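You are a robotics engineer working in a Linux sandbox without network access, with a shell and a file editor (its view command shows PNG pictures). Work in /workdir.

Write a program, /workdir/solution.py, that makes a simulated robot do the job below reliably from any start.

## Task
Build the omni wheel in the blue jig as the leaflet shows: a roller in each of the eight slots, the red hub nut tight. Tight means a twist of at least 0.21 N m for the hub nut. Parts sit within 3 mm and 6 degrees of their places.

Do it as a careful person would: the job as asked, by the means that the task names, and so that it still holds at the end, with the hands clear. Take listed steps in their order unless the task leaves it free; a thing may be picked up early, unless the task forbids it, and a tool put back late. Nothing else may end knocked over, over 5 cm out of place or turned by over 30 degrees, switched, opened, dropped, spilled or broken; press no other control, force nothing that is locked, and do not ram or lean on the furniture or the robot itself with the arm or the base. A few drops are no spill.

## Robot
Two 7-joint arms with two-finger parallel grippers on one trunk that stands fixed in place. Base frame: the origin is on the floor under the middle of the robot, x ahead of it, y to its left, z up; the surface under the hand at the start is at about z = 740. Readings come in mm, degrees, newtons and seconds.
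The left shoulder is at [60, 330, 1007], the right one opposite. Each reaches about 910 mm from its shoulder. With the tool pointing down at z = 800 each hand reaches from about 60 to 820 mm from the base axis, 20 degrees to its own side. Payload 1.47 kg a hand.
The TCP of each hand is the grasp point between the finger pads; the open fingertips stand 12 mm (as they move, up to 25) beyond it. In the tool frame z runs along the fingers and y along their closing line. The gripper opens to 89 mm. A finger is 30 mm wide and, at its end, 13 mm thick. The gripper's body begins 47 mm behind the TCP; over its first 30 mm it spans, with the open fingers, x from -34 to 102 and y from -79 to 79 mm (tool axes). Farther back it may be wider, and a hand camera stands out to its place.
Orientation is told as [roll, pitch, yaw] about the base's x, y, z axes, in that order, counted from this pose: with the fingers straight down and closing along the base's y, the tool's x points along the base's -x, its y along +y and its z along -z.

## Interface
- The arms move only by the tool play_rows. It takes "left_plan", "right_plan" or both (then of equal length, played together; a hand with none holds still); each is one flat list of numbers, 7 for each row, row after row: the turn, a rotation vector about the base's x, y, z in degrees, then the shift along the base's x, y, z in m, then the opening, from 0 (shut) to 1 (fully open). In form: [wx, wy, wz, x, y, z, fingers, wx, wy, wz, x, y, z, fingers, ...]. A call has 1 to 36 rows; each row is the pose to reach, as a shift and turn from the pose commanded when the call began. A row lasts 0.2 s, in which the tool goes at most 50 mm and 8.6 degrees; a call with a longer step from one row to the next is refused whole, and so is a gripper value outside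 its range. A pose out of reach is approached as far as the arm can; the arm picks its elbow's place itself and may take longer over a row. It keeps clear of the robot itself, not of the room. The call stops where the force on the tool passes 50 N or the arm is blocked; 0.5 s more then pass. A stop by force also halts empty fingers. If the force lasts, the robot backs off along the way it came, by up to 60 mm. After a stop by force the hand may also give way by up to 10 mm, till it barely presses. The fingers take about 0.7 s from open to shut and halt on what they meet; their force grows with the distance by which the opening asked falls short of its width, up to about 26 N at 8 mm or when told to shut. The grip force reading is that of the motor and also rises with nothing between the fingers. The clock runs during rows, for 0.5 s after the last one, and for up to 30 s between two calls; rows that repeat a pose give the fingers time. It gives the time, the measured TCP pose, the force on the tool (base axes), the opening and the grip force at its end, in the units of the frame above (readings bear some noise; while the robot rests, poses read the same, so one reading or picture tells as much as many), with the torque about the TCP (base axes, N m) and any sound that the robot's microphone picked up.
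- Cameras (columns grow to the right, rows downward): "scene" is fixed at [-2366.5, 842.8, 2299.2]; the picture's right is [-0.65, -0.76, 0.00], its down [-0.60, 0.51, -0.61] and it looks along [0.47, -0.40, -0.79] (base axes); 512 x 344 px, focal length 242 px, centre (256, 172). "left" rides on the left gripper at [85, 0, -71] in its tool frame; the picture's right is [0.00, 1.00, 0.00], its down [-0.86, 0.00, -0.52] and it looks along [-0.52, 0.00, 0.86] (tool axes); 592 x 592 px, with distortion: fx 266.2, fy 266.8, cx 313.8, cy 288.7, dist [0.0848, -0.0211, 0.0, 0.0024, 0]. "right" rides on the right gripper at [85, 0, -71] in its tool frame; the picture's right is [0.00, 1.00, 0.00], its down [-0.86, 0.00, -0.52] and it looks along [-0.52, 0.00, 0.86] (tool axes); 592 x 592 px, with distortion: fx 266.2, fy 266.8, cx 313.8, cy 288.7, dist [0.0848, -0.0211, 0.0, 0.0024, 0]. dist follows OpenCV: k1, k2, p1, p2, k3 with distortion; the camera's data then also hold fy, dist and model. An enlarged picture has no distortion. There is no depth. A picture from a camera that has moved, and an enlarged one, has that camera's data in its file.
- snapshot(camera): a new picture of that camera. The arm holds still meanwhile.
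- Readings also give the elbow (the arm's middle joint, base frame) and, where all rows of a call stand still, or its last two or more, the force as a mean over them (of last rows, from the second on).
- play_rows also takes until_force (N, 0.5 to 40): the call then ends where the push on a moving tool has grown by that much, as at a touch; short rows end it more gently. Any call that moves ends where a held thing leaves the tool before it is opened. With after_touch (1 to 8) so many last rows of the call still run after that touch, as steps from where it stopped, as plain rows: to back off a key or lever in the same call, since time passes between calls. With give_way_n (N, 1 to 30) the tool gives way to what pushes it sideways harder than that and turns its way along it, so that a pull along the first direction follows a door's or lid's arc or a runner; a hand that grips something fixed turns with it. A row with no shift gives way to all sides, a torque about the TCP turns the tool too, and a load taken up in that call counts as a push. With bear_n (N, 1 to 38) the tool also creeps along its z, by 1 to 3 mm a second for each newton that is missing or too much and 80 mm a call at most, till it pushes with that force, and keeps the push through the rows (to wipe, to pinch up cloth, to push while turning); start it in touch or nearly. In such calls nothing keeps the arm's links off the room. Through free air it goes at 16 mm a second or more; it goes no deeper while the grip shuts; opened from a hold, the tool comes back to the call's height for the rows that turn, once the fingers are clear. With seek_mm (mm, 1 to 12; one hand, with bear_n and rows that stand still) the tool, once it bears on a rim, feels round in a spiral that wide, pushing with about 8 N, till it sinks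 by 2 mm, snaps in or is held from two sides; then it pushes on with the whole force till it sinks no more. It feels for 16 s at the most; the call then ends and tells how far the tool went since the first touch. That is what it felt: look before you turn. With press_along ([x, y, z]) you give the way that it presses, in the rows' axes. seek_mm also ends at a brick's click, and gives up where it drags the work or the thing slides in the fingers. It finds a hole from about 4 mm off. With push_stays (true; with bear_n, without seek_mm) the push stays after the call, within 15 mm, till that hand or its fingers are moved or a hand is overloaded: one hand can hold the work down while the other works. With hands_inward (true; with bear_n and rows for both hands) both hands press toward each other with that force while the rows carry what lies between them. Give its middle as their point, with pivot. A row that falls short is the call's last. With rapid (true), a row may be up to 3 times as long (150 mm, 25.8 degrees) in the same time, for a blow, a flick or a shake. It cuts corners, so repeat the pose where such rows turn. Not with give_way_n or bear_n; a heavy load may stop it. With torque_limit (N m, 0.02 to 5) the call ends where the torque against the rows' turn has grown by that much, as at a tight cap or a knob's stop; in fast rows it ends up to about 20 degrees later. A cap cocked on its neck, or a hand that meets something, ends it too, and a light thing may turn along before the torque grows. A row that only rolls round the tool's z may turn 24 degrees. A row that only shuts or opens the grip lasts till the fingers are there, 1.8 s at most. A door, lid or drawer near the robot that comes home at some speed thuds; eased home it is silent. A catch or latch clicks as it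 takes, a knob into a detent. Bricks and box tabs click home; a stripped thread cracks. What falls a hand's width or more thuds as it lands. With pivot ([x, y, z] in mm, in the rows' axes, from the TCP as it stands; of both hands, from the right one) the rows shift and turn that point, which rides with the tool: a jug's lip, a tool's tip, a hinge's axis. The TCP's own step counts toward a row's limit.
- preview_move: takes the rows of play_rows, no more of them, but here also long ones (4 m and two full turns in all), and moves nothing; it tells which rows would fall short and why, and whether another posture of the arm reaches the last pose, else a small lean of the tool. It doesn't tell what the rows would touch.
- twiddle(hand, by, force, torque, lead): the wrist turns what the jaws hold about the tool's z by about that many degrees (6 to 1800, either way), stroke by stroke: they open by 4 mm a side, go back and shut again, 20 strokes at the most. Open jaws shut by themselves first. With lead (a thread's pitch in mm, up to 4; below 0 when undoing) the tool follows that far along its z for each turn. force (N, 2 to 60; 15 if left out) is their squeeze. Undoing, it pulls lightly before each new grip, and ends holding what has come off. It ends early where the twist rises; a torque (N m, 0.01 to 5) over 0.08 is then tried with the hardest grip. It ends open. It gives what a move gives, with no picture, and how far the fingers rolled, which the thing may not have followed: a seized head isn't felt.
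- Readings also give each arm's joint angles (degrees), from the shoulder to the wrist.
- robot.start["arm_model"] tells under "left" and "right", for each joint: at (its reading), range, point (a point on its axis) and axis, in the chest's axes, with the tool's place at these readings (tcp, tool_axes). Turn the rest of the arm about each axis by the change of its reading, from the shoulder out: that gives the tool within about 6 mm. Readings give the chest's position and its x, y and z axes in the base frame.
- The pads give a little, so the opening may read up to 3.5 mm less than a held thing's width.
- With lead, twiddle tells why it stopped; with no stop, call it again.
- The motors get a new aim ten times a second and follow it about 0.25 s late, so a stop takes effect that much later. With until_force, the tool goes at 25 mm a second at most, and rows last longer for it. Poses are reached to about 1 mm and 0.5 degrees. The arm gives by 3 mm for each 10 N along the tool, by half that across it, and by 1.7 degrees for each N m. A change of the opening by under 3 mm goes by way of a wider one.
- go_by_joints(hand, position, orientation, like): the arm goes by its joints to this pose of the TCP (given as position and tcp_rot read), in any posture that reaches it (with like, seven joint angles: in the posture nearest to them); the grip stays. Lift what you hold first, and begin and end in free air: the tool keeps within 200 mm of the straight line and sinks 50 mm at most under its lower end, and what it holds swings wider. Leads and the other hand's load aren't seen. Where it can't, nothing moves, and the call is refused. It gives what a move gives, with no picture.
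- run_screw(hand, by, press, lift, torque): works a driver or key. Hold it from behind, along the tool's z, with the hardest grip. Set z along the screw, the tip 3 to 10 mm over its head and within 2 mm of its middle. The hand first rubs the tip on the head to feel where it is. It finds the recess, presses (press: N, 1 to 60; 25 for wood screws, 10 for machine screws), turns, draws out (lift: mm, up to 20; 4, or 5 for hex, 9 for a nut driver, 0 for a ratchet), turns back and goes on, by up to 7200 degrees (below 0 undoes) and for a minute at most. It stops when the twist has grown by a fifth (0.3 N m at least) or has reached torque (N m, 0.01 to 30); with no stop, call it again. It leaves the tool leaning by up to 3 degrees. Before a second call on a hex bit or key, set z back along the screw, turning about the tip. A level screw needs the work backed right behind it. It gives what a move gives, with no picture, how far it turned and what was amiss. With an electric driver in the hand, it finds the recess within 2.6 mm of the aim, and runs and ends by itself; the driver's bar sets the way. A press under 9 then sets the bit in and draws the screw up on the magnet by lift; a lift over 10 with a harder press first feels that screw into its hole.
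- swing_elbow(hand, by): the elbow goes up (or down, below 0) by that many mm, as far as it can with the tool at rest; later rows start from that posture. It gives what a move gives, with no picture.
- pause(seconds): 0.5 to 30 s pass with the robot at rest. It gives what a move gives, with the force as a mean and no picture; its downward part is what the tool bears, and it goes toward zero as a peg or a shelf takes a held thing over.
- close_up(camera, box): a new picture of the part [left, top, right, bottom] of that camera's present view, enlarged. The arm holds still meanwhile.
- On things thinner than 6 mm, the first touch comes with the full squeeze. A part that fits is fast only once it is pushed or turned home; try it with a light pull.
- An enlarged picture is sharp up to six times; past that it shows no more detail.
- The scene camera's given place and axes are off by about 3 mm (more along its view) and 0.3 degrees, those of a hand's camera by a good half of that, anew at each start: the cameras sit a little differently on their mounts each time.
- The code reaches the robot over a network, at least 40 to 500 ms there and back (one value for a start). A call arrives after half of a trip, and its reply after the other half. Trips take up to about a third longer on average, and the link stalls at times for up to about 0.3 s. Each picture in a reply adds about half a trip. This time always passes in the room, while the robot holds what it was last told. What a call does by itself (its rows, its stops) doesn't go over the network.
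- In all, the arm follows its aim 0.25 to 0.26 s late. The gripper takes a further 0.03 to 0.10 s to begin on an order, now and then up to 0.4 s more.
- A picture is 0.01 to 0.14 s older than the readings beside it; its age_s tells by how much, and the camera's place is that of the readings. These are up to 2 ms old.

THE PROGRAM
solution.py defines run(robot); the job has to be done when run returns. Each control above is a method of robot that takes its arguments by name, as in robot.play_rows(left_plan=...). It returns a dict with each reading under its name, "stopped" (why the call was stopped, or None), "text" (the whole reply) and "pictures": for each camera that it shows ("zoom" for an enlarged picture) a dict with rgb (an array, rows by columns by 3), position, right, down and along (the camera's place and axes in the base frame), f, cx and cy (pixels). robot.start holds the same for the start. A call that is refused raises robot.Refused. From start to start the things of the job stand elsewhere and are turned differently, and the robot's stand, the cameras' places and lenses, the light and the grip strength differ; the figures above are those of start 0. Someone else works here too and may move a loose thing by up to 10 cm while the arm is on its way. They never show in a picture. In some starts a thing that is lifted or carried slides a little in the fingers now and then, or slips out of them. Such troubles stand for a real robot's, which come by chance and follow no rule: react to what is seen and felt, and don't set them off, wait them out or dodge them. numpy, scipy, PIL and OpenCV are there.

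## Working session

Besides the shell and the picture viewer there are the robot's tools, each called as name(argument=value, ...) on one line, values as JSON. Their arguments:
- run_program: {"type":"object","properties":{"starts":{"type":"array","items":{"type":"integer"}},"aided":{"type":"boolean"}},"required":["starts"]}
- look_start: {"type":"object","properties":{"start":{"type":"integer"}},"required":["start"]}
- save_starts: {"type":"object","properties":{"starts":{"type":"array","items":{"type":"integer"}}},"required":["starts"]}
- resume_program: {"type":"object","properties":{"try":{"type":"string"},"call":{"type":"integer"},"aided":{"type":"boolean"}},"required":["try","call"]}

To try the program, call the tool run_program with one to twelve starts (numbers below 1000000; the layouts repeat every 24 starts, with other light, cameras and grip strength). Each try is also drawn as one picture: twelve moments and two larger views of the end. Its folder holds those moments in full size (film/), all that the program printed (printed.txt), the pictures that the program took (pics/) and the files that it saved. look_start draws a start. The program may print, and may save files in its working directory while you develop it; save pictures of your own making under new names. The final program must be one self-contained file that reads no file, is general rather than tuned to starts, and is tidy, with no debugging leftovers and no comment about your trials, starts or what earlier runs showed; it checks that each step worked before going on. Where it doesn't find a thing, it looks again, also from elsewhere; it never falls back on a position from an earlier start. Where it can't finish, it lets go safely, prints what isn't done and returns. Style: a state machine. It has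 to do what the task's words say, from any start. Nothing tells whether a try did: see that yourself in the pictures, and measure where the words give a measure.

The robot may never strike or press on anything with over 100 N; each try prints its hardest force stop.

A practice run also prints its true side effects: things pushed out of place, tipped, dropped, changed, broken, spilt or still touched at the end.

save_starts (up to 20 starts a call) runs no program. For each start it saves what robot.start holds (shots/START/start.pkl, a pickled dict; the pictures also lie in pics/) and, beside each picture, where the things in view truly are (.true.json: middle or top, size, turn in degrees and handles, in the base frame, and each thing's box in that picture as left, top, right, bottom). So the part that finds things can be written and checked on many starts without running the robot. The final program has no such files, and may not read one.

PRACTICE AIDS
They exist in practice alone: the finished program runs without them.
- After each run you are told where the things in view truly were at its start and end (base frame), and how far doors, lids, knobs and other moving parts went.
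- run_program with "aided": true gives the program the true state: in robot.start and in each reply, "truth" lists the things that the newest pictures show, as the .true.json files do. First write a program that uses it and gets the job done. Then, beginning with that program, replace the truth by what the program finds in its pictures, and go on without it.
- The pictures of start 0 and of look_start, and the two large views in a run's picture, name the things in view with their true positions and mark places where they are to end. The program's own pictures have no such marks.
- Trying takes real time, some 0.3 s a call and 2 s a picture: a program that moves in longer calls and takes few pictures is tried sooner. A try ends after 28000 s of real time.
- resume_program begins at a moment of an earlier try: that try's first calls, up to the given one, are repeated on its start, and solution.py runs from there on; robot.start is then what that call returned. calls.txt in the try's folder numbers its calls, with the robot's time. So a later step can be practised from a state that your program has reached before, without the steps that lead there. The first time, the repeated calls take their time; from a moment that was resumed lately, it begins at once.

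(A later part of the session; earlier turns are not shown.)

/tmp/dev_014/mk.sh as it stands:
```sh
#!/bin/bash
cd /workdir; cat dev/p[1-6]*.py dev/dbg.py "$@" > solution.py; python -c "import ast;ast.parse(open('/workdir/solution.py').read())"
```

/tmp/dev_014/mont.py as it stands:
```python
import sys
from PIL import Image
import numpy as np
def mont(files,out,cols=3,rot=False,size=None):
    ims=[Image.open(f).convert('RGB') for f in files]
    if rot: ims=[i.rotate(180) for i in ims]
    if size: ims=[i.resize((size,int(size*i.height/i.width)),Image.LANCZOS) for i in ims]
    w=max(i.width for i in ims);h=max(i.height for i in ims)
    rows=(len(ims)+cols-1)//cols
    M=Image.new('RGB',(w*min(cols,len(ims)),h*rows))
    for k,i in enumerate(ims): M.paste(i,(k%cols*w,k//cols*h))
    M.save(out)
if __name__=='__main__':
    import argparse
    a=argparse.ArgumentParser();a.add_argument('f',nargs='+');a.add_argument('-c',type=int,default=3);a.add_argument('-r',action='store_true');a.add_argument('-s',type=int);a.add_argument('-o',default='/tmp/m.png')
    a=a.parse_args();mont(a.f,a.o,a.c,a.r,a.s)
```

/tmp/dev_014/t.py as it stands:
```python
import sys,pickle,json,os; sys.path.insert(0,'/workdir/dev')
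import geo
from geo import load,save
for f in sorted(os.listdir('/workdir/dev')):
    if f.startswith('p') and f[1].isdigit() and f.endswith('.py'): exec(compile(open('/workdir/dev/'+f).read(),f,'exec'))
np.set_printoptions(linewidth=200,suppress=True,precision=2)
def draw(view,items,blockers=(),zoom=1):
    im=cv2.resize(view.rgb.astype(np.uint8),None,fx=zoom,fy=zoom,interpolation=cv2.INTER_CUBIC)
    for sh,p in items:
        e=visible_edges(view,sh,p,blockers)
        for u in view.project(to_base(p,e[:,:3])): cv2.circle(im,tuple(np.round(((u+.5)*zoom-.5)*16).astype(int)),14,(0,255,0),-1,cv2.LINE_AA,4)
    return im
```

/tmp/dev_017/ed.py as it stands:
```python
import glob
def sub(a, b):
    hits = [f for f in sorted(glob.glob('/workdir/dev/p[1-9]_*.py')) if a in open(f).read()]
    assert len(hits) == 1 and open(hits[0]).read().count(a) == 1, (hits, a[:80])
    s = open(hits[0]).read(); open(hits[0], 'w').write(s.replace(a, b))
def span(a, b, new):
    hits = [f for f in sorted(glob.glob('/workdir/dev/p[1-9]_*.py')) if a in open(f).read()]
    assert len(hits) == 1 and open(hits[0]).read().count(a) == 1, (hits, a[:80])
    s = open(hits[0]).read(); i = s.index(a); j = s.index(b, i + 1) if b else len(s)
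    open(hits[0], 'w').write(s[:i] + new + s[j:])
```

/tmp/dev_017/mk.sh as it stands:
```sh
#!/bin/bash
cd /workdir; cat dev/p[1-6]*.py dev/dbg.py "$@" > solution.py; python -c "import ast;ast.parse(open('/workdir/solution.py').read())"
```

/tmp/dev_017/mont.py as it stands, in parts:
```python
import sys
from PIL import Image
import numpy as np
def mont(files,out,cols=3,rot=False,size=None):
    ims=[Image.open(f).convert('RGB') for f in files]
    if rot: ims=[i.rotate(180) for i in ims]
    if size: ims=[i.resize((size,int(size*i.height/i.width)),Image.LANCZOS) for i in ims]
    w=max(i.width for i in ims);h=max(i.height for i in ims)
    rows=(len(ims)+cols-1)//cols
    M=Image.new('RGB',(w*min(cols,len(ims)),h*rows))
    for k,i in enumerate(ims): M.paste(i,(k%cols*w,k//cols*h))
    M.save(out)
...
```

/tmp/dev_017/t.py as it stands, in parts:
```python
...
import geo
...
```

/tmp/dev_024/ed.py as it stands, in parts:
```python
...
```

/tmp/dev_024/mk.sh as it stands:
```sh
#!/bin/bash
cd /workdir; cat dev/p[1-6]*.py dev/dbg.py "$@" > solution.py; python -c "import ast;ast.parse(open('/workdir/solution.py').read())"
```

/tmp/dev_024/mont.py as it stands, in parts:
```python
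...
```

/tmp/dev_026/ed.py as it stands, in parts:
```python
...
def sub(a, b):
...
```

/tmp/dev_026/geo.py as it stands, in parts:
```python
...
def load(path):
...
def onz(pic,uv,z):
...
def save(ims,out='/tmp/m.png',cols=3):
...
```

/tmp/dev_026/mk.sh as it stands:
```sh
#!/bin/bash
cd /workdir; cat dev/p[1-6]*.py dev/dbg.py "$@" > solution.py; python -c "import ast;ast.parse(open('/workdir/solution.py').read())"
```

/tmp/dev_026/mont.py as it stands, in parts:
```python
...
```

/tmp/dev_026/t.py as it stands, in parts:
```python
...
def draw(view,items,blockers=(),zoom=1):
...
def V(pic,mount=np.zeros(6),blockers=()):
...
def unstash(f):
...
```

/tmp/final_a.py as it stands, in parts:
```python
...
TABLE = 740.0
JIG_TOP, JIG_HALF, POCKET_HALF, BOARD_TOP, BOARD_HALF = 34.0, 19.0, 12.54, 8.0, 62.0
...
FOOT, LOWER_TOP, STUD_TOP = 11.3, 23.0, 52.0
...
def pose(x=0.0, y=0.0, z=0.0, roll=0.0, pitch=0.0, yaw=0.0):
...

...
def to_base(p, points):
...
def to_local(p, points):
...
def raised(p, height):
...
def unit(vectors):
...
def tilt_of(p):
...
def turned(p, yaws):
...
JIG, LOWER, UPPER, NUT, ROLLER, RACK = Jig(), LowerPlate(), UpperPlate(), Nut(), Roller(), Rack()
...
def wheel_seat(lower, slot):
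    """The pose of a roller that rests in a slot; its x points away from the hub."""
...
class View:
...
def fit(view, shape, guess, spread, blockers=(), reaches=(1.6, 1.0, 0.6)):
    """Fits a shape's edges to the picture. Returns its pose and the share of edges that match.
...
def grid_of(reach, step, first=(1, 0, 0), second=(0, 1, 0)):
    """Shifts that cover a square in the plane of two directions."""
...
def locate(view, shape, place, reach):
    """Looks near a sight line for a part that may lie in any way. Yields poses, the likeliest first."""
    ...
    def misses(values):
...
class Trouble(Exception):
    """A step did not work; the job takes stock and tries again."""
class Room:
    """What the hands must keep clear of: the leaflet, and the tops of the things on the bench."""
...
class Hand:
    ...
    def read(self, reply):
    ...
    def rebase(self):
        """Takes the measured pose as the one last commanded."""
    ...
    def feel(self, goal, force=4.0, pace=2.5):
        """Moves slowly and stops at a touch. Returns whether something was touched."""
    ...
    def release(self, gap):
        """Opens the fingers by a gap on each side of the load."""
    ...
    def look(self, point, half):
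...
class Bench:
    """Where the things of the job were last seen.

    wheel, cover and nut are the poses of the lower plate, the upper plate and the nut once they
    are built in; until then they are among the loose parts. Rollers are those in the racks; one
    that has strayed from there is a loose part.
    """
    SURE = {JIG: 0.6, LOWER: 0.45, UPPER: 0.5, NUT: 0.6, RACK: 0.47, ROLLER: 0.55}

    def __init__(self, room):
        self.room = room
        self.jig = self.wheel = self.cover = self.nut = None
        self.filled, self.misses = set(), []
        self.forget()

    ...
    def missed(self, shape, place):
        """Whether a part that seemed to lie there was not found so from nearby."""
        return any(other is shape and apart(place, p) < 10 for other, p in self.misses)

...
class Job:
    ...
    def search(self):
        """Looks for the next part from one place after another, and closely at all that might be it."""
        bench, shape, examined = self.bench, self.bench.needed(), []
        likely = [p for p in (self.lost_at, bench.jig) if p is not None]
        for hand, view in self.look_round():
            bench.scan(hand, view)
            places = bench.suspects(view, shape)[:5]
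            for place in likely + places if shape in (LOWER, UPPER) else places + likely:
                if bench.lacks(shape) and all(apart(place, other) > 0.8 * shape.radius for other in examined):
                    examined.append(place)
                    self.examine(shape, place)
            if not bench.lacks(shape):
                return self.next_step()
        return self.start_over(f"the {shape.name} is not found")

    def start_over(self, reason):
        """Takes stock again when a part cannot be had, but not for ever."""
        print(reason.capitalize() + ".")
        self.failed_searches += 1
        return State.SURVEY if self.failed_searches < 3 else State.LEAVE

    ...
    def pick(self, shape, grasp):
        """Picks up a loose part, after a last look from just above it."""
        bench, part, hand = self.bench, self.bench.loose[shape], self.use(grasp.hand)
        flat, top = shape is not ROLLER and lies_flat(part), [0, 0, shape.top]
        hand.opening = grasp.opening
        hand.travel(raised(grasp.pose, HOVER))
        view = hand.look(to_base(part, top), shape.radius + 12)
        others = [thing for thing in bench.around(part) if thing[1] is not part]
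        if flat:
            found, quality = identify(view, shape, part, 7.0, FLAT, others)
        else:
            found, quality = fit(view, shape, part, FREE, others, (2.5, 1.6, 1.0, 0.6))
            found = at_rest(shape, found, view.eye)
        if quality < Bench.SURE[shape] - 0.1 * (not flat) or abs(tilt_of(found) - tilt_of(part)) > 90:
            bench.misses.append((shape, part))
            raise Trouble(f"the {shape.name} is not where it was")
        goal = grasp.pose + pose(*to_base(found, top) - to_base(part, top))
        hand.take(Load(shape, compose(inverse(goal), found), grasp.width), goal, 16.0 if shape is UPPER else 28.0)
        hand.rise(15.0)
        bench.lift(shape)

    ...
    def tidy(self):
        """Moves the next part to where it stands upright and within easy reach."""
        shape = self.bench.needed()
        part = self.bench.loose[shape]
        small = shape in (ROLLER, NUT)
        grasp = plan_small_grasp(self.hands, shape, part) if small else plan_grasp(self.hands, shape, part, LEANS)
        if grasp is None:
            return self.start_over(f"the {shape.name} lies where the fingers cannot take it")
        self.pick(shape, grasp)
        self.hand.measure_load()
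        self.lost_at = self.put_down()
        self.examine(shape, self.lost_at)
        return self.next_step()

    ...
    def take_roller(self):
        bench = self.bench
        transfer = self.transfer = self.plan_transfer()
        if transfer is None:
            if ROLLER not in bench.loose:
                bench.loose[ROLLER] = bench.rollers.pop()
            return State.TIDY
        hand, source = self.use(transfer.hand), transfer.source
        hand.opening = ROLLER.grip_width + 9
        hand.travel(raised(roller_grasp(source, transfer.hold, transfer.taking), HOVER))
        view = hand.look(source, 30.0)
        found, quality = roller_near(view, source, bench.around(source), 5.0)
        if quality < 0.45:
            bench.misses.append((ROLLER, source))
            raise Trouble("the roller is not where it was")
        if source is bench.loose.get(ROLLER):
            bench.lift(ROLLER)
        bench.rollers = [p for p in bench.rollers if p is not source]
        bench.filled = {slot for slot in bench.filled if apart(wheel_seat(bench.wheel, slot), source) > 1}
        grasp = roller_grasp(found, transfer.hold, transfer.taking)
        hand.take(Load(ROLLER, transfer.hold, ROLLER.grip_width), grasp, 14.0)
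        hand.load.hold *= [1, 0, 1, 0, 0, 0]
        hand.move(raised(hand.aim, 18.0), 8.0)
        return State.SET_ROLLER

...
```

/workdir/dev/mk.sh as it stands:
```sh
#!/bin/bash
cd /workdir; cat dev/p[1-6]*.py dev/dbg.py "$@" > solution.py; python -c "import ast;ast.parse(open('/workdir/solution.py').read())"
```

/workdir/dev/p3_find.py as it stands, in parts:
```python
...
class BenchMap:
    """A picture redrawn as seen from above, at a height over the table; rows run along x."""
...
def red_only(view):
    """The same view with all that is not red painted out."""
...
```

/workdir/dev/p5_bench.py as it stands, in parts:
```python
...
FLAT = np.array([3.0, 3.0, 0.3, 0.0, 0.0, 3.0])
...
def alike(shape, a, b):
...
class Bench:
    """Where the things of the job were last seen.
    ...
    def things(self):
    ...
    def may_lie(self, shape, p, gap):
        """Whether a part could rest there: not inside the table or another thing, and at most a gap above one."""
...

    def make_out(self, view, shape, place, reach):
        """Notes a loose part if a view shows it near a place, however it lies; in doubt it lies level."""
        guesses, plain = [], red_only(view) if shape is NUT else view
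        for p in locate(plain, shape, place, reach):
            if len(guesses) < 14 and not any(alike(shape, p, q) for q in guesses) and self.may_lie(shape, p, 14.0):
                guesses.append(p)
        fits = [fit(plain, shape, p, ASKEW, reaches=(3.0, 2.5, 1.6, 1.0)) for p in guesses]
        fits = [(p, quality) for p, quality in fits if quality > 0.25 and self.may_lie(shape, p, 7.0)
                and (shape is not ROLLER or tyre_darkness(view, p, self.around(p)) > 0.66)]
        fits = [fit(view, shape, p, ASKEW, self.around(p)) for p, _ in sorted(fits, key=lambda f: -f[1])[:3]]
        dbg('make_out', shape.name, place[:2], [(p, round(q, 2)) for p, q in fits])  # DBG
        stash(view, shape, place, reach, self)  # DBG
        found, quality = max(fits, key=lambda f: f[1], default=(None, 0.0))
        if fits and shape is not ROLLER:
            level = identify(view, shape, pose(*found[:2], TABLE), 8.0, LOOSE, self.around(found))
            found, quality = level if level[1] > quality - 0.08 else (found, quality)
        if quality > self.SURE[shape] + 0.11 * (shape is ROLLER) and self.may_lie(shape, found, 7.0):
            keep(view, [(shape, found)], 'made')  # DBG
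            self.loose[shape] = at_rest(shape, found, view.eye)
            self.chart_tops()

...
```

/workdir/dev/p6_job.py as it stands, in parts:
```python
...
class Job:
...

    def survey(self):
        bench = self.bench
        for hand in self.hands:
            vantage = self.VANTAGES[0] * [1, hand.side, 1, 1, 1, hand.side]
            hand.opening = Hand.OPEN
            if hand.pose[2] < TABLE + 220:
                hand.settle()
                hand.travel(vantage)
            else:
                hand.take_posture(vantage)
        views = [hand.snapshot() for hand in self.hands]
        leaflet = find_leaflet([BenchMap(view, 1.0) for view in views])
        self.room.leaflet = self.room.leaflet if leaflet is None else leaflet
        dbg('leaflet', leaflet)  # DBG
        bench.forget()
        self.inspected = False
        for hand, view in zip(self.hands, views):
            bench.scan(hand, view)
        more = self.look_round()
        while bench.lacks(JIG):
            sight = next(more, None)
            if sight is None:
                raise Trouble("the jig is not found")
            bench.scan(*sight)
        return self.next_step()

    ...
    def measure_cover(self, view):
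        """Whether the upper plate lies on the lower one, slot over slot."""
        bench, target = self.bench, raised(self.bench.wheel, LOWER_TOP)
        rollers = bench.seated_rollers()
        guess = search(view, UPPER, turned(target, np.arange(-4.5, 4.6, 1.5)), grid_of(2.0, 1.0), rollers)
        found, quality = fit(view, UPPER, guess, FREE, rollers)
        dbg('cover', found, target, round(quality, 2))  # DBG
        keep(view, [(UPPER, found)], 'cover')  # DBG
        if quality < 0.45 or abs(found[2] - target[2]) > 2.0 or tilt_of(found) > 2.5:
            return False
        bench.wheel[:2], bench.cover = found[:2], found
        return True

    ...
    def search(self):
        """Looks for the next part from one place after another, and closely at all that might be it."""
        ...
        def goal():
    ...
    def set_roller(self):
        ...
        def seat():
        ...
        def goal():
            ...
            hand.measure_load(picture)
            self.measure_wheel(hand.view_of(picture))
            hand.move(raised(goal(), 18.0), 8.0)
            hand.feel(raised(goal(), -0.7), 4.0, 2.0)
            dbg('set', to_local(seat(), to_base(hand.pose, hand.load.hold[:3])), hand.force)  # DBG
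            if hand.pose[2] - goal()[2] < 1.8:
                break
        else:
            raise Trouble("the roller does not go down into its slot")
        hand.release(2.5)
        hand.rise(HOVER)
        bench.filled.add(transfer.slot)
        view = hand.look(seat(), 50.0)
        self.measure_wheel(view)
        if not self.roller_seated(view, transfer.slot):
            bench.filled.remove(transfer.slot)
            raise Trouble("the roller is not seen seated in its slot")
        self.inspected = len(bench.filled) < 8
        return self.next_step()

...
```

```bash
cd /workdir; python - <<'EOF'
import sys
sys.path.insert(0,'dev')
from ed import *
sub("""    def survey(self):
        bench = self.bench
        for hand in self.hands:
""", """    def survey(self):
        \"\"\"Takes stock from above. The hand that is farther across goes first, out of the other one's way.\"\"\"
        bench = self.bench
        for hand in sorted(self.hands, key=lambda hand: hand.side * hand.pose[1]):
""")
sub("""            raise Trouble("the roller does not go down into its slot")
        hand.release(2.5)
""", """            raise Trouble("the roller does not go down into its slot")
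        if abs(to_local(goal(), hand.pose[:3])[0]) > 1.3:
            hand.rebase()
            hand.feel(raised(goal(), -0.7), 4.0, 2.0)
            dbg('nudged', to_local(seat(), to_base(hand.pose, hand.load.hold[:3])), hand.force)  # DBG
        hand.release(2.5)
""")
sub("abs(found[2] - target[2]) > 2.0 or tilt_of(found) > 2.5", "abs(found[2] - target[2]) > 1.8 or tilt_of(found) > 1.4")
EOF
awk '{printf "%s:%s ", $1,substr($4,1,5)} END{print ""}' runs/032_start79/calls.txt | fold -w 220 | head -12; ls runs/032_start79/pics/*.png | xargs -n1 basename | sed 's/.png//' | tr '\n' ' '
```

```text
1:go_by 2:go_by 3:snaps 4:snaps 5:close 6:close 7:close 8:close 9:close 10:close 11:close 12:play_ 13:play_ 14:close 15:play_ 16:close 17:play_ 18:close 19:play_ 20:close 21:play_ 22:play_ 23:close 24:play_ 25:close 26:p
lay_ 27:close 28:play_ 29:close 30:play_ 31:close 32:play_ 33:play_ 34:play_ 35:play_ 36:play_ 37:close 38:play_ 39:play_ 40:play_ 41:close 42:play_ 43:play_ 44:play_ 45:play_ 46:close 47:play_ 48:close 49:play_ 50:play_
 51:play_ 52:play_ 53:play_ 54:close 55:play_ 56:play_ 57:play_ 58:play_ 59:close 60:play_ 61:close 62:play_ 63:play_ 64:play_ 65:play_ 66:play_ 67:close 68:play_ 69:play_ 70:play_ 71:play_ 72:close 73:play_ 74:close 75:
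play_ 76:play_ 77:play_ 78:play_ 79:play_ 80:close 81:play_ 82:play_ 83:play_ 84:play_ 85:close 86:play_ 87:close 88:play_ 89:play_ 90:play_ 91:play_ 92:play_ 93:play_ 94:close 95:play_ 96:play_ 97:play_ 98:play_ 99:clos
e 100:play_ 101:close 102:play_ 103:play_ 104:play_ 105:play_ 106:play_ 107:close 108:play_ 109:play_ 110:play_ 111:play_ 112:close 113:play_ 114:close 115:play_ 116:play_ 117:play_ 118:play_ 119:play_ 120:close 121:play
_ 122:play_ 123:play_ 124:play_ 125:close 126:play_ 127:close 128:play_ 129:play_ 130:play_ 131:play_ 132:play_ 133:close 134:play_ 135:play_ 136:play_ 137:play_ 138:close 139:play_ 140:close 141:play_ 142:play_ 143:play
_ 144:play_ 145:play_ 146:pause 147:play_ 148:go_by 149:play_ 150:play_ 151:snaps 152:snaps 153:close 154:close 155:close 156:close 157:close 158:play_ 159:play_ 160:close 161:play_ 162:snaps 163:play_ 164:snaps 165:clos
e 166:go_by 167:play_ 168:snaps 169:snaps 170:close 171:close 172:close 173:close 174:close 175:play_ 176:play_ 177:close 178:play_ 179:snaps 180:play_ 181:snaps 182:close 183:play_ 184:snaps 185:close 186:play_ 187:clos
e 188:play_ 189:play_ 190:play_ 191:play_ 192:close 193:play_ 194:play_ 195:play_ 196:play_ 197:play_ 198:go_by 199:play_ 200:snaps 201:close 202:play_ 203:close 204:play_ 205:play_ 206:play_ 207:play_ 208:close 209:play
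_ 210:play_ 211:play_ 212:play_ 213:play_ 214:play_ 215:snaps 216:close 217:play_ 218:close 219:play_ 220:play_ 221:play_ 222:play_ 223:play_ 224:play_ 225:close 226:play_ 227:play_ 228:play_ 229:play_ 230:close 231:play
_ 232:close 233:play_ 234:close 235:play_ 236:play_ 237:play_ 238:play_ 239:pause 240:play_ 241:play_ 242:pause 243:play_ 244:play_ 245:pause 246:play_ 247:play_ 248:pause 249:play_ 250:play_ 251:pause 252:play_ 253:play
_ 254:pause 255:play_ 256:play_ 257:pause 258:play_ 259:play_ 260:pause 261:play_ 262:play_ 263:pause 264:play_ 265:play_ 266:pause 267:play_ 268:play_ 269:pause 270:play_ 271:play_ 272:pause 273:play_ 274:play_ 275:paus
000_left 000_right 000_scene 003_left 005_right 006_zoom 007_zoom 009_zoom 010_zoom 011_zoom 013_zoom 014_zoom 019_zoom 022_zoom 025_zoom 028_zoom 033_zoom 036_zoom 039_zoom 041_zoom 045_zoom 053_zoom 058_zoom 064_zoom 067_zoom 074_zoom 080_zoom 083_zoom 090_zoom 096_zoom 098_zoom 105_zoom 111_zoom 114_zoom 122_zoom 127_zoom 130_zoom 137_zoom 142_zoom 145_zoom 151_zoom 157_zoom 159_zoom 166_zoom 172_zoom 174_zoom 187_left 188_right 189_zoom 190_zoom 191_zoom 192_zoom 193_zoom 197_zoom 199_right 202_right 203_zoom 207_left 208_right 209_zoom 210_zoom 211_zoom 212_zoom 213_zoom 217_zoom 219_right 221_right 222_zoom 225_right 226_zoom 228_zoom 234_zoom 243_right 244_zoom 246_zoom 251_zoom 259_right 260_zoom 263_zoom 270_zoom 275_zoom 277_zoom 280_zoom 
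```

```bash
cd /workdir/runs/032_start79/pics; python /workdir/dev/mont.py 199_right.png 203_zoom.png 222_zoom.png 226_zoom.png 228_zoom.png 234_zoom.png 244_zoom.png 251_zoom.png 260_zoom.png -c 3 -s 420
```

```text
(no output)
```

View /tmp/m.png

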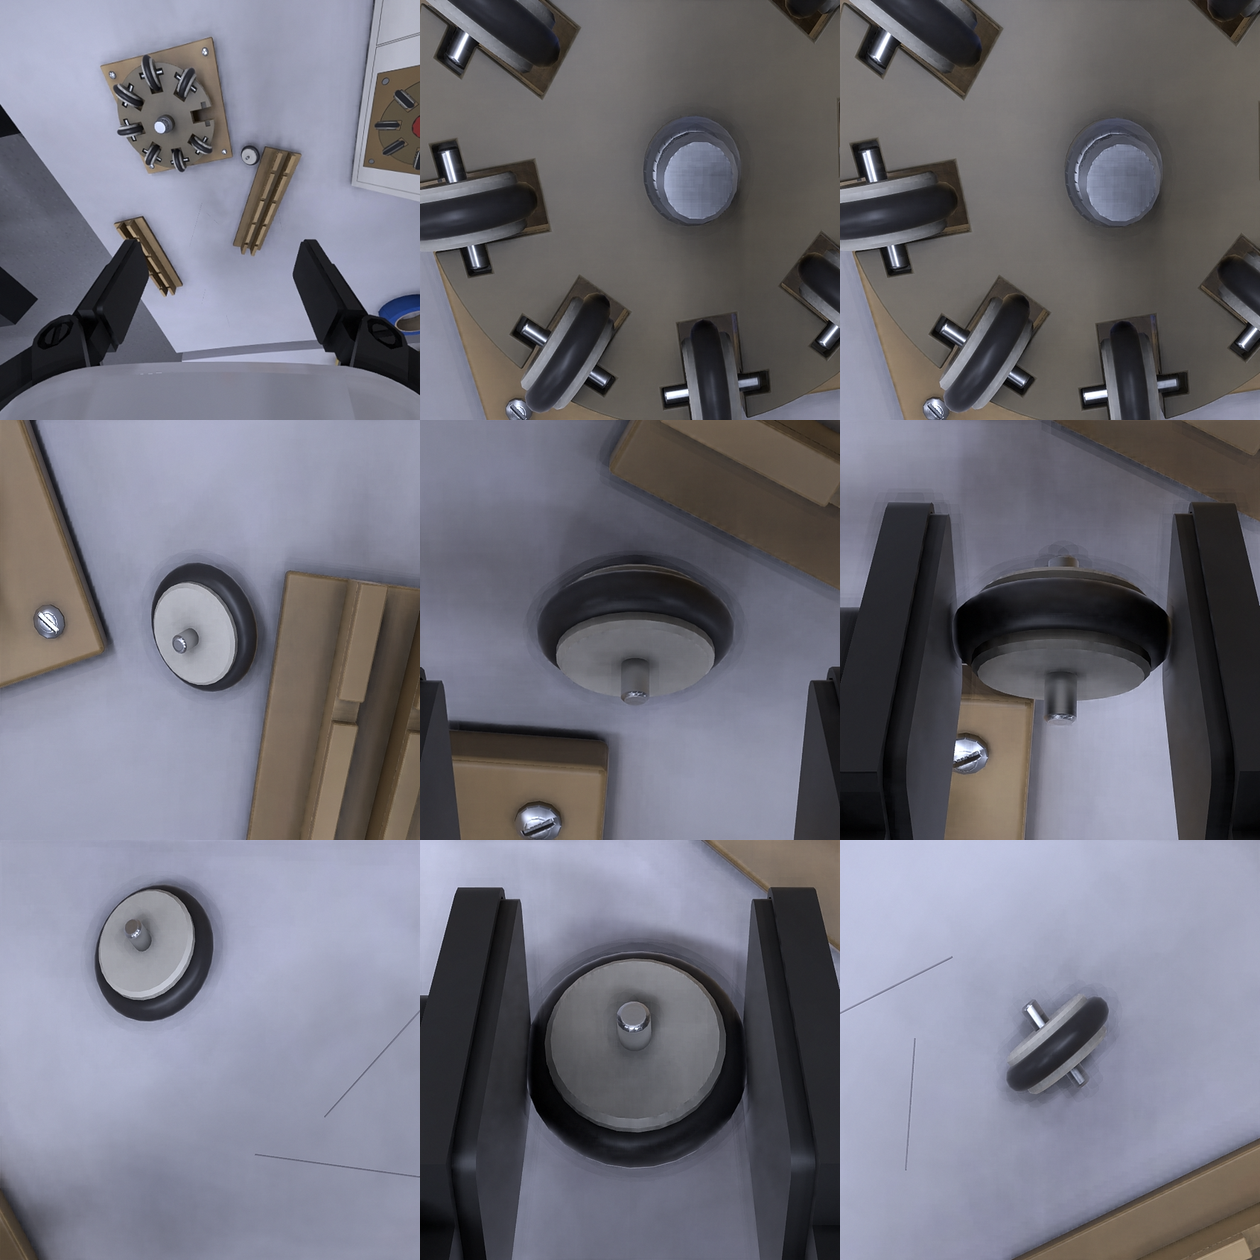

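```bash
cd /workdir; cat > /tmp/a.py <<'EOF'
exec(open('/workdir/dev/t.py').read())
R='/workdir/runs/032_start79/pics/'
def dbg(*a): print(*a)
wide=V(load(R+'199_right.png')); white=BenchMap(wide,10.).white; print(white)
ims=[]
for name,ins in (('203_zoom','197_zoom'),('222_zoom','217_zoom')):
    v=V(load(R+name+'.png')); v.white=white
    w=pose(680,-100,TABLE+JIG_TOP-FOOT,yaw=0)
    rs=[(ROLLER,wheel_seat(w,s)) for s in range(8) if s!=7]
    g=search(v,LOWER,turned(w,np.arange(-4.5,4.6,1.5)),grid_of(5.0,1.0),rs)
    w,q=fit(v,LOWER,g,FLAT,rs); print(w,q)
    b=Bench(Room()); b.jig=pose(*w[:2],TABLE); b.wheel=w; b.filled=set(range(7))
    pic=load(R+name+'.png'); c=geo.onz(pic,(pic['rgb'].shape[1]/2,)*2,TABLE+20); print('centre',c)
    b.make_out(v,ROLLER,pose(*c),15+1.1*ROLLER.radius)
    print(b.loose)
    ims.append(draw(v,list(b.loose.items())))
save(np.hstack(ims),'/tmp/m.png') if False else cv2.imwrite('/tmp/m.png',np.hstack(ims)[...,::-1])
EOF
python /tmp/a.py
```

```text
[174.78 178.47 203.  ]
[ 677.63 -100.88  763.61   -0.      0.     -0.46] 0.6677279472351074
centre [ 664.99 -108.41  760.  ]
make_out roller [ 664.99 -108.41] [(array([ 648.62, -127.96,  795.89,   -0.37,  -11.96, -138.96]), 0.57), (array([ 648.61, -127.97,  795.78,    0.36,   11.97,   40.97]), 0.55)]
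{}
[ 677.63 -101.03  763.58   -0.      0.     -0.53] 0.7825008630752563
centre [ 665.16 -108.45  760.  ]
make_out roller [ 665.16 -108.45] [(array([ 648.53, -127.88,  796.07,   -0.23,  -12.49, -139.35]), 0.58), (array([ 648.52, -127.91,  795.94,    0.45,   12.3 ,   40.71]), 0.59)]
{}
```

View /tmp/m.png

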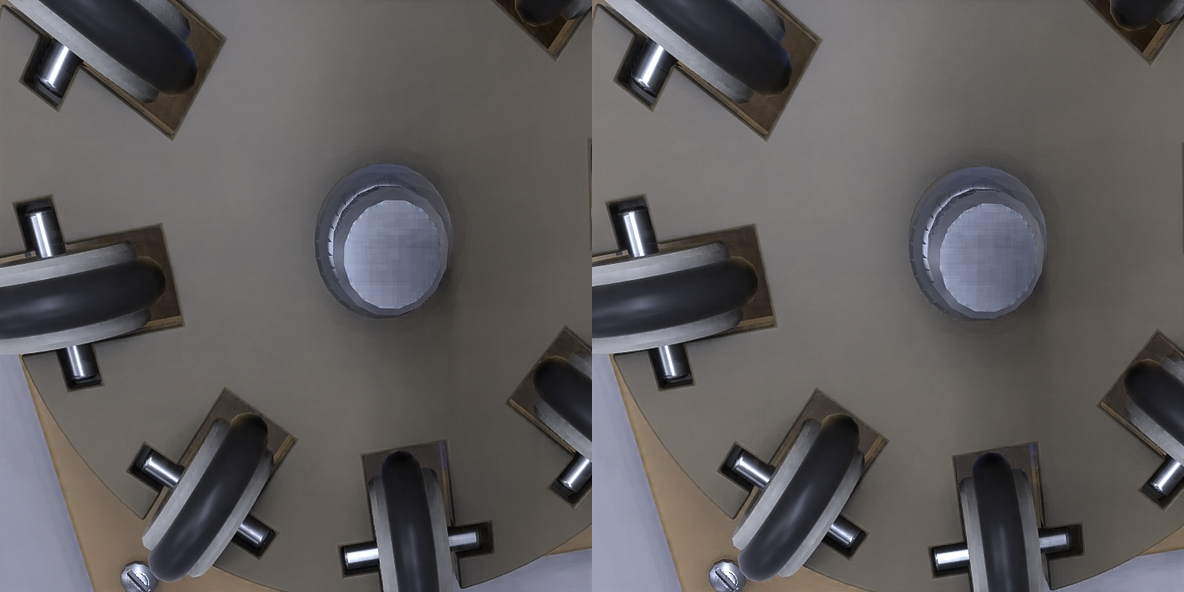

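```bash
cd /workdir; python - <<'EOF'
import sys
sys.path.insert(0,'dev')
from ed import *
sub('''    def make_out(self, view, shape, place, reach):
        """Notes a loose part if a view shows it near a place, however it lies; in doubt it lies level."""
        guesses, plain = [], red_only(view) if shape is NUT else view
        for p in locate(plain, shape, place, reach):
            if len(guesses) < 14 and not any(alike(shape, p, q) for q in guesses) and self.may_lie(shape, p, 14.0):
''', '''    def doubles(self, shape, p, eye):
        """Whether a known thing of the same shape is seen in the same direction."""
        sight = unit(p[:3] - eye)
        return any(other is shape and np.linalg.norm(np.cross(sight, q[:3] - eye)) < 5 for other, q in self.things())

    def make_out(self, view, shape, place, reach):
        """Notes a loose part if a view shows it near a place, however it lies; in doubt it lies level."""
        def possible(p, gap):
            return not self.doubles(shape, p, view.eye) and self.may_lie(shape, p, gap)

        guesses, plain = [], red_only(view) if shape is NUT else view
        for p in locate(plain, shape, place, reach):
            if len(guesses) < 14 and not any(alike(shape, p, q) for q in guesses) and possible(p, 14.0):
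''')
sub("if quality > 0.25 and self.may_lie(shape, p, 7.0)", "if quality > 0.25 and possible(p, 7.0)")
sub("(shape is ROLLER) and self.may_lie(shape, found, 7.0):", "(shape is ROLLER) and possible(found, 7.0):")
EOF
python /tmp/a.py | grep -A1 make_out; ls runs/0[23]*/s0*.pkl | wc -l
cat > /tmp/d.py <<'EOF'
exec(open('/workdir/dev/t.py').read())
import glob
files=sorted(glob.glob('/workdir/runs/0[23]*/s0*.pkl'))[int(sys.argv[1])::2]
for f in files:
    res=[]
    for old in (True,False):
        v,sh,place,reach,b,truth=unstash(f)
        if sh is not ROLLER: break
        b.chart_tops=lambda:None
        if old: b.doubles=lambda *a:False
        b.make_out(v,sh,place,reach); res.append(b.loose.get(sh))
    if not res: continue
    same=(res[0] is None)==(res[1] is None) and (res[0] is None or np.abs(res[0][:3]-res[1][:3]).max()<1)
    print('same' if same else 'DIFF',f[14:],res[0],'' if same else res[1],flush=True)
EOF
(timeout 560 python /tmp/d.py 0 > /tmp/d0.txt &  timeout 560 python /tmp/d.py 1 > /tmp/d1.txt; wait); cat /tmp/d0.txt /tmp/d1.txt | sort | awk '/DIFF/{print} /same/{n++; if($3!="None")k++} END{print n" same, of them found "k}'
```

```text
make_out roller [ 664.99 -108.41] []
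{}
--
make_out roller [ 665.16 -108.45] []
{}
402
 same, of them found Traceback (most recent call last):
  File "/tmp/d.py", line 11, in <module>
    b.make_out(v,sh,place,reach); res.append(b.loose.get(sh))
    ~~~~~~~~~~^^^^^^^^^^^^^^^^^^
  File "p5_bench.py", line 204, in make_out
  File "p3_find.py", line 170, in tyre_darkness
AttributeError: 'View' object has no attribute 'white'
Traceback (most recent call last):
  File "/tmp/d.py", line 11, in <module>
    b.make_out(v,sh,place,reach); res.append(b.loose.get(sh))
    ~~~~~~~~~~^^^^^^^^^^^^^^^^^^
  File "p5_bench.py", line 204, in make_out
  File "p3_find.py", line 170, in tyre_darkness
AttributeError: 'View' object has no attribute 'white'
```

```bash
cd /workdir; sed -i "s/        if sh is not ROLLER: break/        if sh is not ROLLER or not hasattr(v,'white'): break/" /tmp/d.py; (timeout 560 python /tmp/d.py 0 > /tmp/d0.txt &  timeout 560 python /tmp/d.py 1 > /tmp/d1.txt; wait); cat /tmp/d0.txt /tmp/d1.txt | sort | awk '/DIFF/{print} /same/{n++; if($3!="None")k++} END{print n" same, of them found "k}'; tail -n1 /tmp/d0.txt /tmp/d1.txt
```

```text
46 same, of them found 7
==> /tmp/d0.txt <==
same 024_start46/s0168.pkl None 

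==> /tmp/d1.txt <==
same 024_start46/s0171.pkl [ 640.12 -175.61  749.59   55.9     0.    -33.09] 
```

```bash
cd /workdir; cat > /tmp/d.py <<'EOF'
exec(open('/workdir/dev/t.py').read())
import glob
files=[f for f in sorted(glob.glob('/workdir/runs/0[23]*/s0*.pkl')) if os.path.exists(os.path.dirname(f)+'/k'+f[-8:-4]+'_made.jpg')]
for f in files[int(sys.argv[1])::2]:
    v,sh,place,reach,b,truth=unstash(f)
    if sh is not ROLLER or not hasattr(v,'white'): continue
    b.chart_tops=lambda:None
    b.make_out(v,sh,place,reach)
    print(f[14:],b.loose.get(sh),flush=True)
EOF
export OMP_NUM_THREADS=1 OPENBLAS_NUM_THREADS=1; (timeout 500 python /tmp/d.py 0 > /tmp/d0.txt &  timeout 500 python /tmp/d.py 1 > /tmp/d1.txt; wait); cat /tmp/d0.txt /tmp/d1.txt | sort
```

```text
023_start26/s0193.pkl [652.96 -32.76 791.35  33.58   0.    40.92]
023_start26/s0213.pkl [ 636.12 -107.67  753.85    0.25    0.    104.98]
024_start44/s0138.pkl [ 572.99 -110.23  749.61   56.07    0.    135.39]
024_start44/s0154.pkl [576.36 -82.68 753.85   0.71   0.   105.35]
024_start45/s0220.pkl [ 734.41 -170.1   749.59   55.85    0.   -179.43]
024_start45/s0236.pkl [ 648.62 -218.54  753.85    0.12    0.     96.44]
024_start46/s0171.pkl [ 640.12 -175.61  749.59   55.9     0.    -33.09]
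024_start46/s0185.pkl [ 623.79 -201.32  753.85    0.33    0.     96.07]
025_start40/s0151.pkl [685.23 178.62 749.54  55.24   0.   -62.01]
025_start40/s0166.pkl [697.09 167.83 753.85   1.18   0.   -75.48]
029_start25/s0160.pkl [ 602.96 -177.61  749.42   53.76    0.     58.07]
029_start25/s0177.pkl [ 590.26 -191.52  753.85    0.3     0.     83.24]
029_start57/s0156.pkl [695.92 -30.07 749.62  56.26   0.   -11.57]
029_start57/s0170.pkl [636.85 -60.36 753.85   0.04   0.   104.4 ]
030_start48/s0169.pkl [ 815.58  -92.86  753.85    0.38    0.   -172.98]
030_start51/s0132.pkl [ 570.41 -398.28  761.      1.38    0.   -106.38]
030_start57/s0152.pkl [ 631.17 -180.14  749.6    55.98    0.   -103.13]
030_start57/s0181.pkl [ 655.3  -138.86  749.56   55.55    0.   -142.69]
030_start57/s0197.pkl [635.95 -58.99 753.85   0.37   0.   105.5 ]
031_start68/s0127.pkl [636.02  31.92 773.77   4.65   0.   113.2 ]
031_start68/s0423.pkl None
031_start71/s0175.pkl [ 816.71 -176.01  749.62   56.28    0.    157.45]
031_start71/s0192.pkl [ 715.01 -197.66  749.56   55.45    0.    -89.1 ]
031_start71/s0206.pkl [ 683.93 -205.61  753.85    0.31    0.     74.43]
```

```bash
cd /workdir; cat runs/0[23]*/printed.txt | grep -v "^The wheel is built" | sed -E 's/row [0-9]+/row N/; s/(left|right) (arm|hand)/X \2/g' | cut -c1-130 | sort | uniq -c | sort -rn | head -40; ls -d runs/0[23]* | wc -l
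```

```text
     18 TIDY: the roller lies where the fingers cannot take it
     15 SET_ROLLER: the X arm did not get through: stopped in row N (X hand): the held thing left the tool; the commanded pose is now the 
     15 SET_ROLLER: dropped
     14 SURVEY: the X arm did not get through: it fell short
     10 TIGHTEN: the hub nut does not get tight
     10 START_NUT: dropped
      7 TAKE_LOWER: the lower plate is not where it was
      6 TAKE_ROLLER: the roller is not where it was
      5 TAKE_UPPER: the upper plate is not where it was
      4 TIDY: the hub nut is not where it was
      4 TIDY: the X arm did not get through: stopped in row N (X hand): the held thing left the tool; the commanded pose is now the measur
      4 Not done: 7 of the rollers, the upper plate, the hub nut, tightening the nut
      3 The roller is not found.
      3 Not done: 8 of the rollers
      2 The roller lies where the fingers cannot take it.
      2 TIDY: the roller is not where it was
      2 TIDY: the fingers met something on the way to the roller
      2 TAKE_UPPER: the fingers did not close on the upper plate
      2 SET_UPPER: the X arm did not get through: stopped in row N (X hand): the held thing left the tool; the commanded pose is now the m
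      2 LOOSEN: the hub nut had to be taken off again
      1 TIDY: the hub nut cannot be made out in the fingers
      1 TIDY: the fingers did not close on the roller
      1 TIDY: the fingers did not close on the hub nut
      1 TIDY: the X arm did not get through: it fell short
      1 TAKE_UPPER: the X arm did not get through: stopped in row N (X hand): the held thing left the tool; the commanded pose is now the 
      1 TAKE_ROLLER: the fingers did not close on the roller
      1 TAKE_ROLLER: the X arm did not get through: stopped in row N (X hand): the held thing left the tool; the commanded pose is now the
      1 TAKE_NUT: the X arm did not get through: stopped in row N (X hand): the held thing left the tool; the commanded pose is now the me
      1 START_NUT: the X arm did not get through: stopped in row N (X hand): the held thing left the tool; the commanded pose is now the m
      1 SET_UPPER: the upper plate does not go down on the rollers
      1 SET_ROLLER: the roller is not seen seated in its slot
      1 SET_LOWER: the X arm did not get through: stopped in row N (X hand): the held thing left the tool; the commanded pose is now the m
      1 SEARCH: the hub nut is not found
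      1 RECOVER: the X arm did not get through: stopped in row N (X hand): the held thing left the tool; the commanded pose is now the mea
      1 Not done: the upper plate, the hub nut, tightening the nut
      1 Not done: 8 of the rollers, the upper plate, the hub nut, tightening the nut
      1 Not done: 8 of the rollers, the hub nut, tightening the nut
      1 55 440.1 [679.7, -147.8, 855.8] [-0.7, 0.1, 43.9] ['fingers rolled: 0.0', 'strokes: 0', 'stopped: the jaws are shut, and hold noth
      1 35 433.8 [679.7, -147.8, 855.8] [-0.7, 0.1, 43.9] ['fingers rolled: 0.0', 'strokes: 0', 'stopped: the jaws are shut, and hold noth
      1 35 431.7 [679.7, -147.8, 855.8] [-0.7, 0.1, 43.9] ['fingers rolled: 0.0', 'strokes: 0', 'stopped: the jaws are shut, and hold noth
90
```

```bash
cd /workdir; python - <<'EOF'
import sys
sys.path.insert(0,'dev')
from ed import *
sub('''    that has strayed from there is a loose part.
''','''    that has strayed from there is a loose part. Each try to take a part is listed among the misses
    until the part is in the fingers.
''')
sub('''        """Whether a part that seemed to lie there was not found so from nearby."""
        return any(other''','''        """How often a part that seemed to lie there could not be had."""
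        return sum(other''')
sub("            return not self.doubles(shape, p, view.eye) and self.may_lie(shape, p, gap)",
    "            return self.missed(shape, p) < 2 and not self.doubles(shape, p, view.eye) and self.may_lie(shape, p, gap)")
sub('''        view = hand.look(to_base(part, top), shape.radius + 12)
''','''        bench.misses.append((shape, part))
        view = hand.look(to_base(part, top), shape.radius + 12)
''')
sub('''            bench.misses.append((shape, part))
            raise Trouble(f"the {shape.name} is not where it was")
''','''            raise Trouble(f"the {shape.name} is not where it was")
''')
sub('''16.0 if shape is UPPER else 28.0)
''','''16.0 if shape is UPPER else 28.0)
        bench.misses.pop()
''')
sub('''        view = hand.look(source, 30.0)
''','''        bench.misses.append((ROLLER, source))
        view = hand.look(source, 30.0)
''')
sub('''            bench.misses.append((ROLLER, source))
            raise Trouble("the roller is not where it was")
''','''            raise Trouble("the roller is not where it was")
''')
sub('''        hand.load.hold *= [1, 0, 1, 0, 0, 0]
''','''        bench.misses.pop()
        hand.load.hold *= [1, 0, 1, 0, 0, 0]
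''')
sub('''        if grasp is None:
            return self.start_over(''','''        if grasp is None:
            self.bench.misses.append((shape, part))
            return self.start_over(''')
sub('''        return self.start_over(f"the {shape.name} is not found")
''','''        bench.misses.clear()
        return self.start_over(f"the {shape.name} is not found")
''')
sub("self.failed_searches < 3", "self.failed_searches < 4")
EOF
dev/final.sh | head -4; diff /tmp/final_a.py solution.py
```

```text
lines 2105 longest 119
leftovers []
named once ['calibrate', 'check_nut', 'inspect', 'leave', 'loosen', 'recover', 'set_lower', 'set_roller', 'set_upper', 'start_nut', 'survey', 'take_lower', 'take_nut', 'take_roller', 'take_upper', 'tidy', 'tighten']
unused in edges {'eye'}
1229c1229,1230
<     that has strayed from there is a loose part.
---
>     that has strayed from there is a loose part. Each try to take a part is listed among the misses
>     until the part is in the fingers.
1279,1280c1280,1281
<         """Whether a part that seemed to lie there was not found so from nearby."""
<         return any(other is shape and apart(place, p) < 10 for other, p in self.misses)
---
>         """How often a part that seemed to lie there could not be had."""
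>         return sum(other is shape and apart(place, p) < 10 for other, p in self.misses)
1351a1353,1357
>     def doubles(self, shape, p, eye):
>         """Whether a known thing of the same shape is seen in the same direction."""
>         sight = unit(p[:3] - eye)
>         return any(other is shape and np.linalg.norm(np.cross(sight, q[:3] - eye)) < 5 for other, q in self.things())
> 
1353a1360,1362
>         def possible(p, gap):
>             return self.missed(shape, p) < 2 and not self.doubles(shape, p, view.eye) and self.may_lie(shape, p, gap)
> 
1356c1365
<             if len(guesses) < 14 and not any(alike(shape, p, q) for q in guesses) and self.may_lie(shape, p, 14.0):
---
>             if len(guesses) < 14 and not any(alike(shape, p, q) for q in guesses) and possible(p, 14.0):
1359c1368
<         fits = [(p, quality) for p, quality in fits if quality > 0.25 and self.may_lie(shape, p, 7.0)
---
>         fits = [(p, quality) for p, quality in fits if quality > 0.25 and possible(p, 7.0)
1366c1375
<         if quality > self.SURE[shape] + 0.11 * (shape is ROLLER) and self.may_lie(shape, found, 7.0):
---
>         if quality > self.SURE[shape] + 0.11 * (shape is ROLLER) and possible(found, 7.0):
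1653a1663
>         """Takes stock from above. The hand that is farther across goes first, out of the other one's way."""
1655c1665
<         for hand in self.hands:
---
>         for hand in sorted(self.hands, key=lambda hand: hand.side * hand.pose[1]):
1720c1730
<         if quality < 0.45 or abs(found[2] - target[2]) > 2.0 or tilt_of(found) > 2.5:
---
>         if quality < 0.45 or abs(found[2] - target[2]) > 1.8 or tilt_of(found) > 1.4:
1761a1772
>         bench.misses.clear()
1768c1779
<         return State.SURVEY if self.failed_searches < 3 else State.LEAVE
---
>         return State.SURVEY if self.failed_searches < 4 else State.LEAVE
1777a1789
>         bench.misses.append((shape, part))
1786d1797
<             bench.misses.append((shape, part))
1789a1801
>         bench.misses.pop()
1819a1832
>             self.bench.misses.append((shape, part))
1907a1921
>         bench.misses.append((ROLLER, source))
1911d1924
<             bench.misses.append((ROLLER, source))
1918a1932
>         bench.misses.pop()
1942a1957,1959
>         if abs(to_local(goal(), hand.pose[:3])[0]) > 1.3:
>             hand.rebase()
>             hand.feel(raised(goal(), -0.7), 4.0, 2.0)
```

```bash
cd /workdir; dev/mk.sh
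```

```text
(no output)
```

run_program(starts=[79,81,51])

```text
start 79: the program ran to its end; ended at 674 s after 218 calls; force stops 0; side effects: none; picture: runs/033_start79/film.png
truly, at the start (base frame, mm): lower spoke plate middle [590.0, -54.0, 766.0], turned -44.0 degrees; upper spoke plate middle [593.0, 113.0, 748.0], turned -143.0 degrees; wheel roller middle [551.0, -260.0, 761.0], turned 4.0 degrees; wheel roller middle [554.0, -304.0, 761.0], turned 4.0 degrees; wheel roller middle [558.0, -348.0, 761.0], turned 4.0 degrees; wheel roller middle [561.0, -392.0, 761.0], turned 4.0 degrees; wheel roller middle [801.0, -192.0, 761.0], turned -24.0 degrees; wheel roller middle [783.0, -233.0, 761.0], turned -24.0 degrees; wheel roller middle [765.0, -273.0, 761.0], turned -24.0 degrees; wheel roller middle [748.0, -313.0, 761.0], turned -24.0 degrees; hub nut middle [722.0, 192.0, 746.0], turned -75.0 degrees; roller rack middle [556.0, -326.0, 751.0], turned -86.0 degrees
truly, at the end (base frame, mm): lower spoke plate middle [680.0, -100.0, 789.0], turned -2.0 degrees; upper spoke plate middle [680.0, -100.0, 794.0], turned -136.0 degrees; wheel roller middle [681.0, -58.0, 783.0], turned -2.0 degrees; wheel roller middle [678.0, -142.0, 783.0], turned -2.0 degrees; wheel roller middle [651.0, -70.0, 783.0], turned 43.0 degrees; wheel roller middle [709.0, -130.0, 783.0], turned 43.0 degrees; wheel roller middle [638.0, -99.0, 783.0], turned -92.0 degrees; wheel roller middle [649.0, -129.0, 783.0], turned -47.0 degrees; hub nut middle [680.0, -100.0, 808.0], turned -101.0 degrees; ball dish middle [770.0, 820.0, 749.0], turned -90.0 degrees; roller rack middle [556.0, -326.0, 751.0], turned -86.0 degrees
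The wheel is built and its nut is tight.

start 81: the program ran to its end; ended at 554 s after 204 calls; force stops 0; side effects: none; picture: runs/033_start81/film.png
truly, at the start (base frame, mm): lower spoke plate middle [764.0, 253.0, 766.0], turned 4.0 degrees; upper spoke plate middle [560.0, 98.0, 748.0], turned -49.0 degrees; wheel roller middle [583.0, -134.0, 761.0], turned 16.0 degrees; wheel roller middle [595.0, -176.0, 761.0], turned 16.0 degrees; wheel roller middle [607.0, -219.0, 761.0], turned 16.0 degrees; wheel roller middle [619.0, -261.0, 761.0], turned 16.0 degrees; wheel roller middle [797.0, -86.0, 761.0], turned -30.0 degrees; wheel roller middle [775.0, -124.0, 761.0], turned -30.0 degrees; wheel roller middle [753.0, -162.0, 761.0], turned -30.0 degrees; wheel roller middle [731.0, -201.0, 761.0], turned -30.0 degrees; hub nut middle [706.0, 151.0, 746.0], turned -154.0 degrees; roller rack middle [601.0, -198.0, 751.0], turned -74.0 degrees; orange ball middle [693.0, 402.0, 765.0], turned 179.0 degrees; ball dish middle [693.0, 402.0, 749.0], turned -86.0 degrees; roller rack middle [764.0, -144.0, 751.0], turned -120.0 degrees
truly, at the end (base frame, mm): lower spoke plate middle [680.0, 50.0, 789.0], turned -2.0 degrees; upper spoke plate middle [680.0, 50.0, 794.0], turned -47.0 degrees; wheel roller middle [679.0, 8.0, 783.0], turned -2.0 degrees; wheel roller middle [638.0, 51.0, 783.0], turned 88.0 degrees; wheel roller middle [651.0, 80.0, 783.0], turned 43.0 degrees; wheel roller middle [709.0, 20.0, 783.0], turned -137.0 degrees; wheel roller middle [711.0, 79.0, 783.0], turned -47.0 degrees; wheel roller middle [681.0, 91.0, 783.0], turned -1.0 degrees; wheel roller middle [650.0, 21.0, 783.0], turned -46.0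 degrees; hub nut middle [680.0, 50.0, 808.0], turned -149.0 degrees; orange ball middle [693.0, 402.0, 765.0], turned 179.0 degrees; ball dish middle [693.0, 402.0, 749.0], turned -86.0 degrees
The wheel is built and its nut is tight.

start 51: the program ran to its end; ended at 685 s after 262 calls; force stops 0; side effects: none; picture: runs/033_start51/film.png
truly, at the start (base frame, mm): lower spoke plate middle [638.0, -67.0, 766.0], turned 85.0 degrees; upper spoke plate middle [802.0, -72.0, 748.0], turned -116.0 degrees; wheel roller middle [606.0, -271.0, 761.0], turned -16.0 degrees; wheel roller middle [594.0, -314.0, 761.0], turned -16.0 degrees; wheel roller middle [582.0, -356.0, 761.0], turned -16.0 degrees; wheel roller middle [569.0, -398.0, 761.0], turned -16.0 degrees; wheel roller middle [747.0, -355.0, 761.0], turned 3.0 degrees; wheel roller middle [749.0, -399.0, 761.0], turned 3.0 degrees; wheel roller middle [751.0, -443.0, 761.0], turned 3.0 degrees; wheel roller middle [753.0, -487.0, 761.0], turned 3.0 degrees; hub nut middle [700.0, 304.0, 746.0], turned 25.0 degrees; orange ball middle [699.0, 121.0, 765.0], turned 136.0 degrees; ball dish middle [699.0, 121.0, 749.0], turned -128.0 degrees; roller rack middle [588.0, -335.0, 751.0], turned -106.0 degrees
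truly, at the end (base frame, mm): lower spoke plate middle [680.0, -150.0, 789.0], turned 88.0 degrees; upper spoke plate middle [680.0, -151.0, 794.0], turned -92.0 degrees; wheel roller middle [678.0, -192.0, 783.0], turned -2.0 degrees; wheel roller middle [682.0, -109.0, 783.0], turned -2.0 degrees; wheel roller middle [710.0, -122.0, 783.0], turned -47.0 degrees; wheel roller middle [649.0, -179.0, 783.0], turned -46.0 degrees; wheel roller middle [651.0, -120.0, 783.0], turned 43.0 degrees; wheel roller middle [708.0, -181.0, 783.0], turned 43.0 degrees; wheel roller middle [638.0, -149.0, 783.0], turned -92.0 degrees; wheel roller middle [722.0, -152.0, 783.0], turned 88.0 degrees; hub nut middle [680.0, -150.0, 808.0], turned 9.0 degrees; ball dish middle [770.0, 770.0, 749.0], turned -90.0 degrees; roller rack middle [586.0, -334.0, 751.0], turned -106.0 degrees; roller rack middle [749.0, -421.0, 751.0], turned -88.0 degrees
TAKE_ROLLER: the roller is not where it was
TAKE_NUT: the hub nut is not where it was
The wheel is built and its nut is tight.
```

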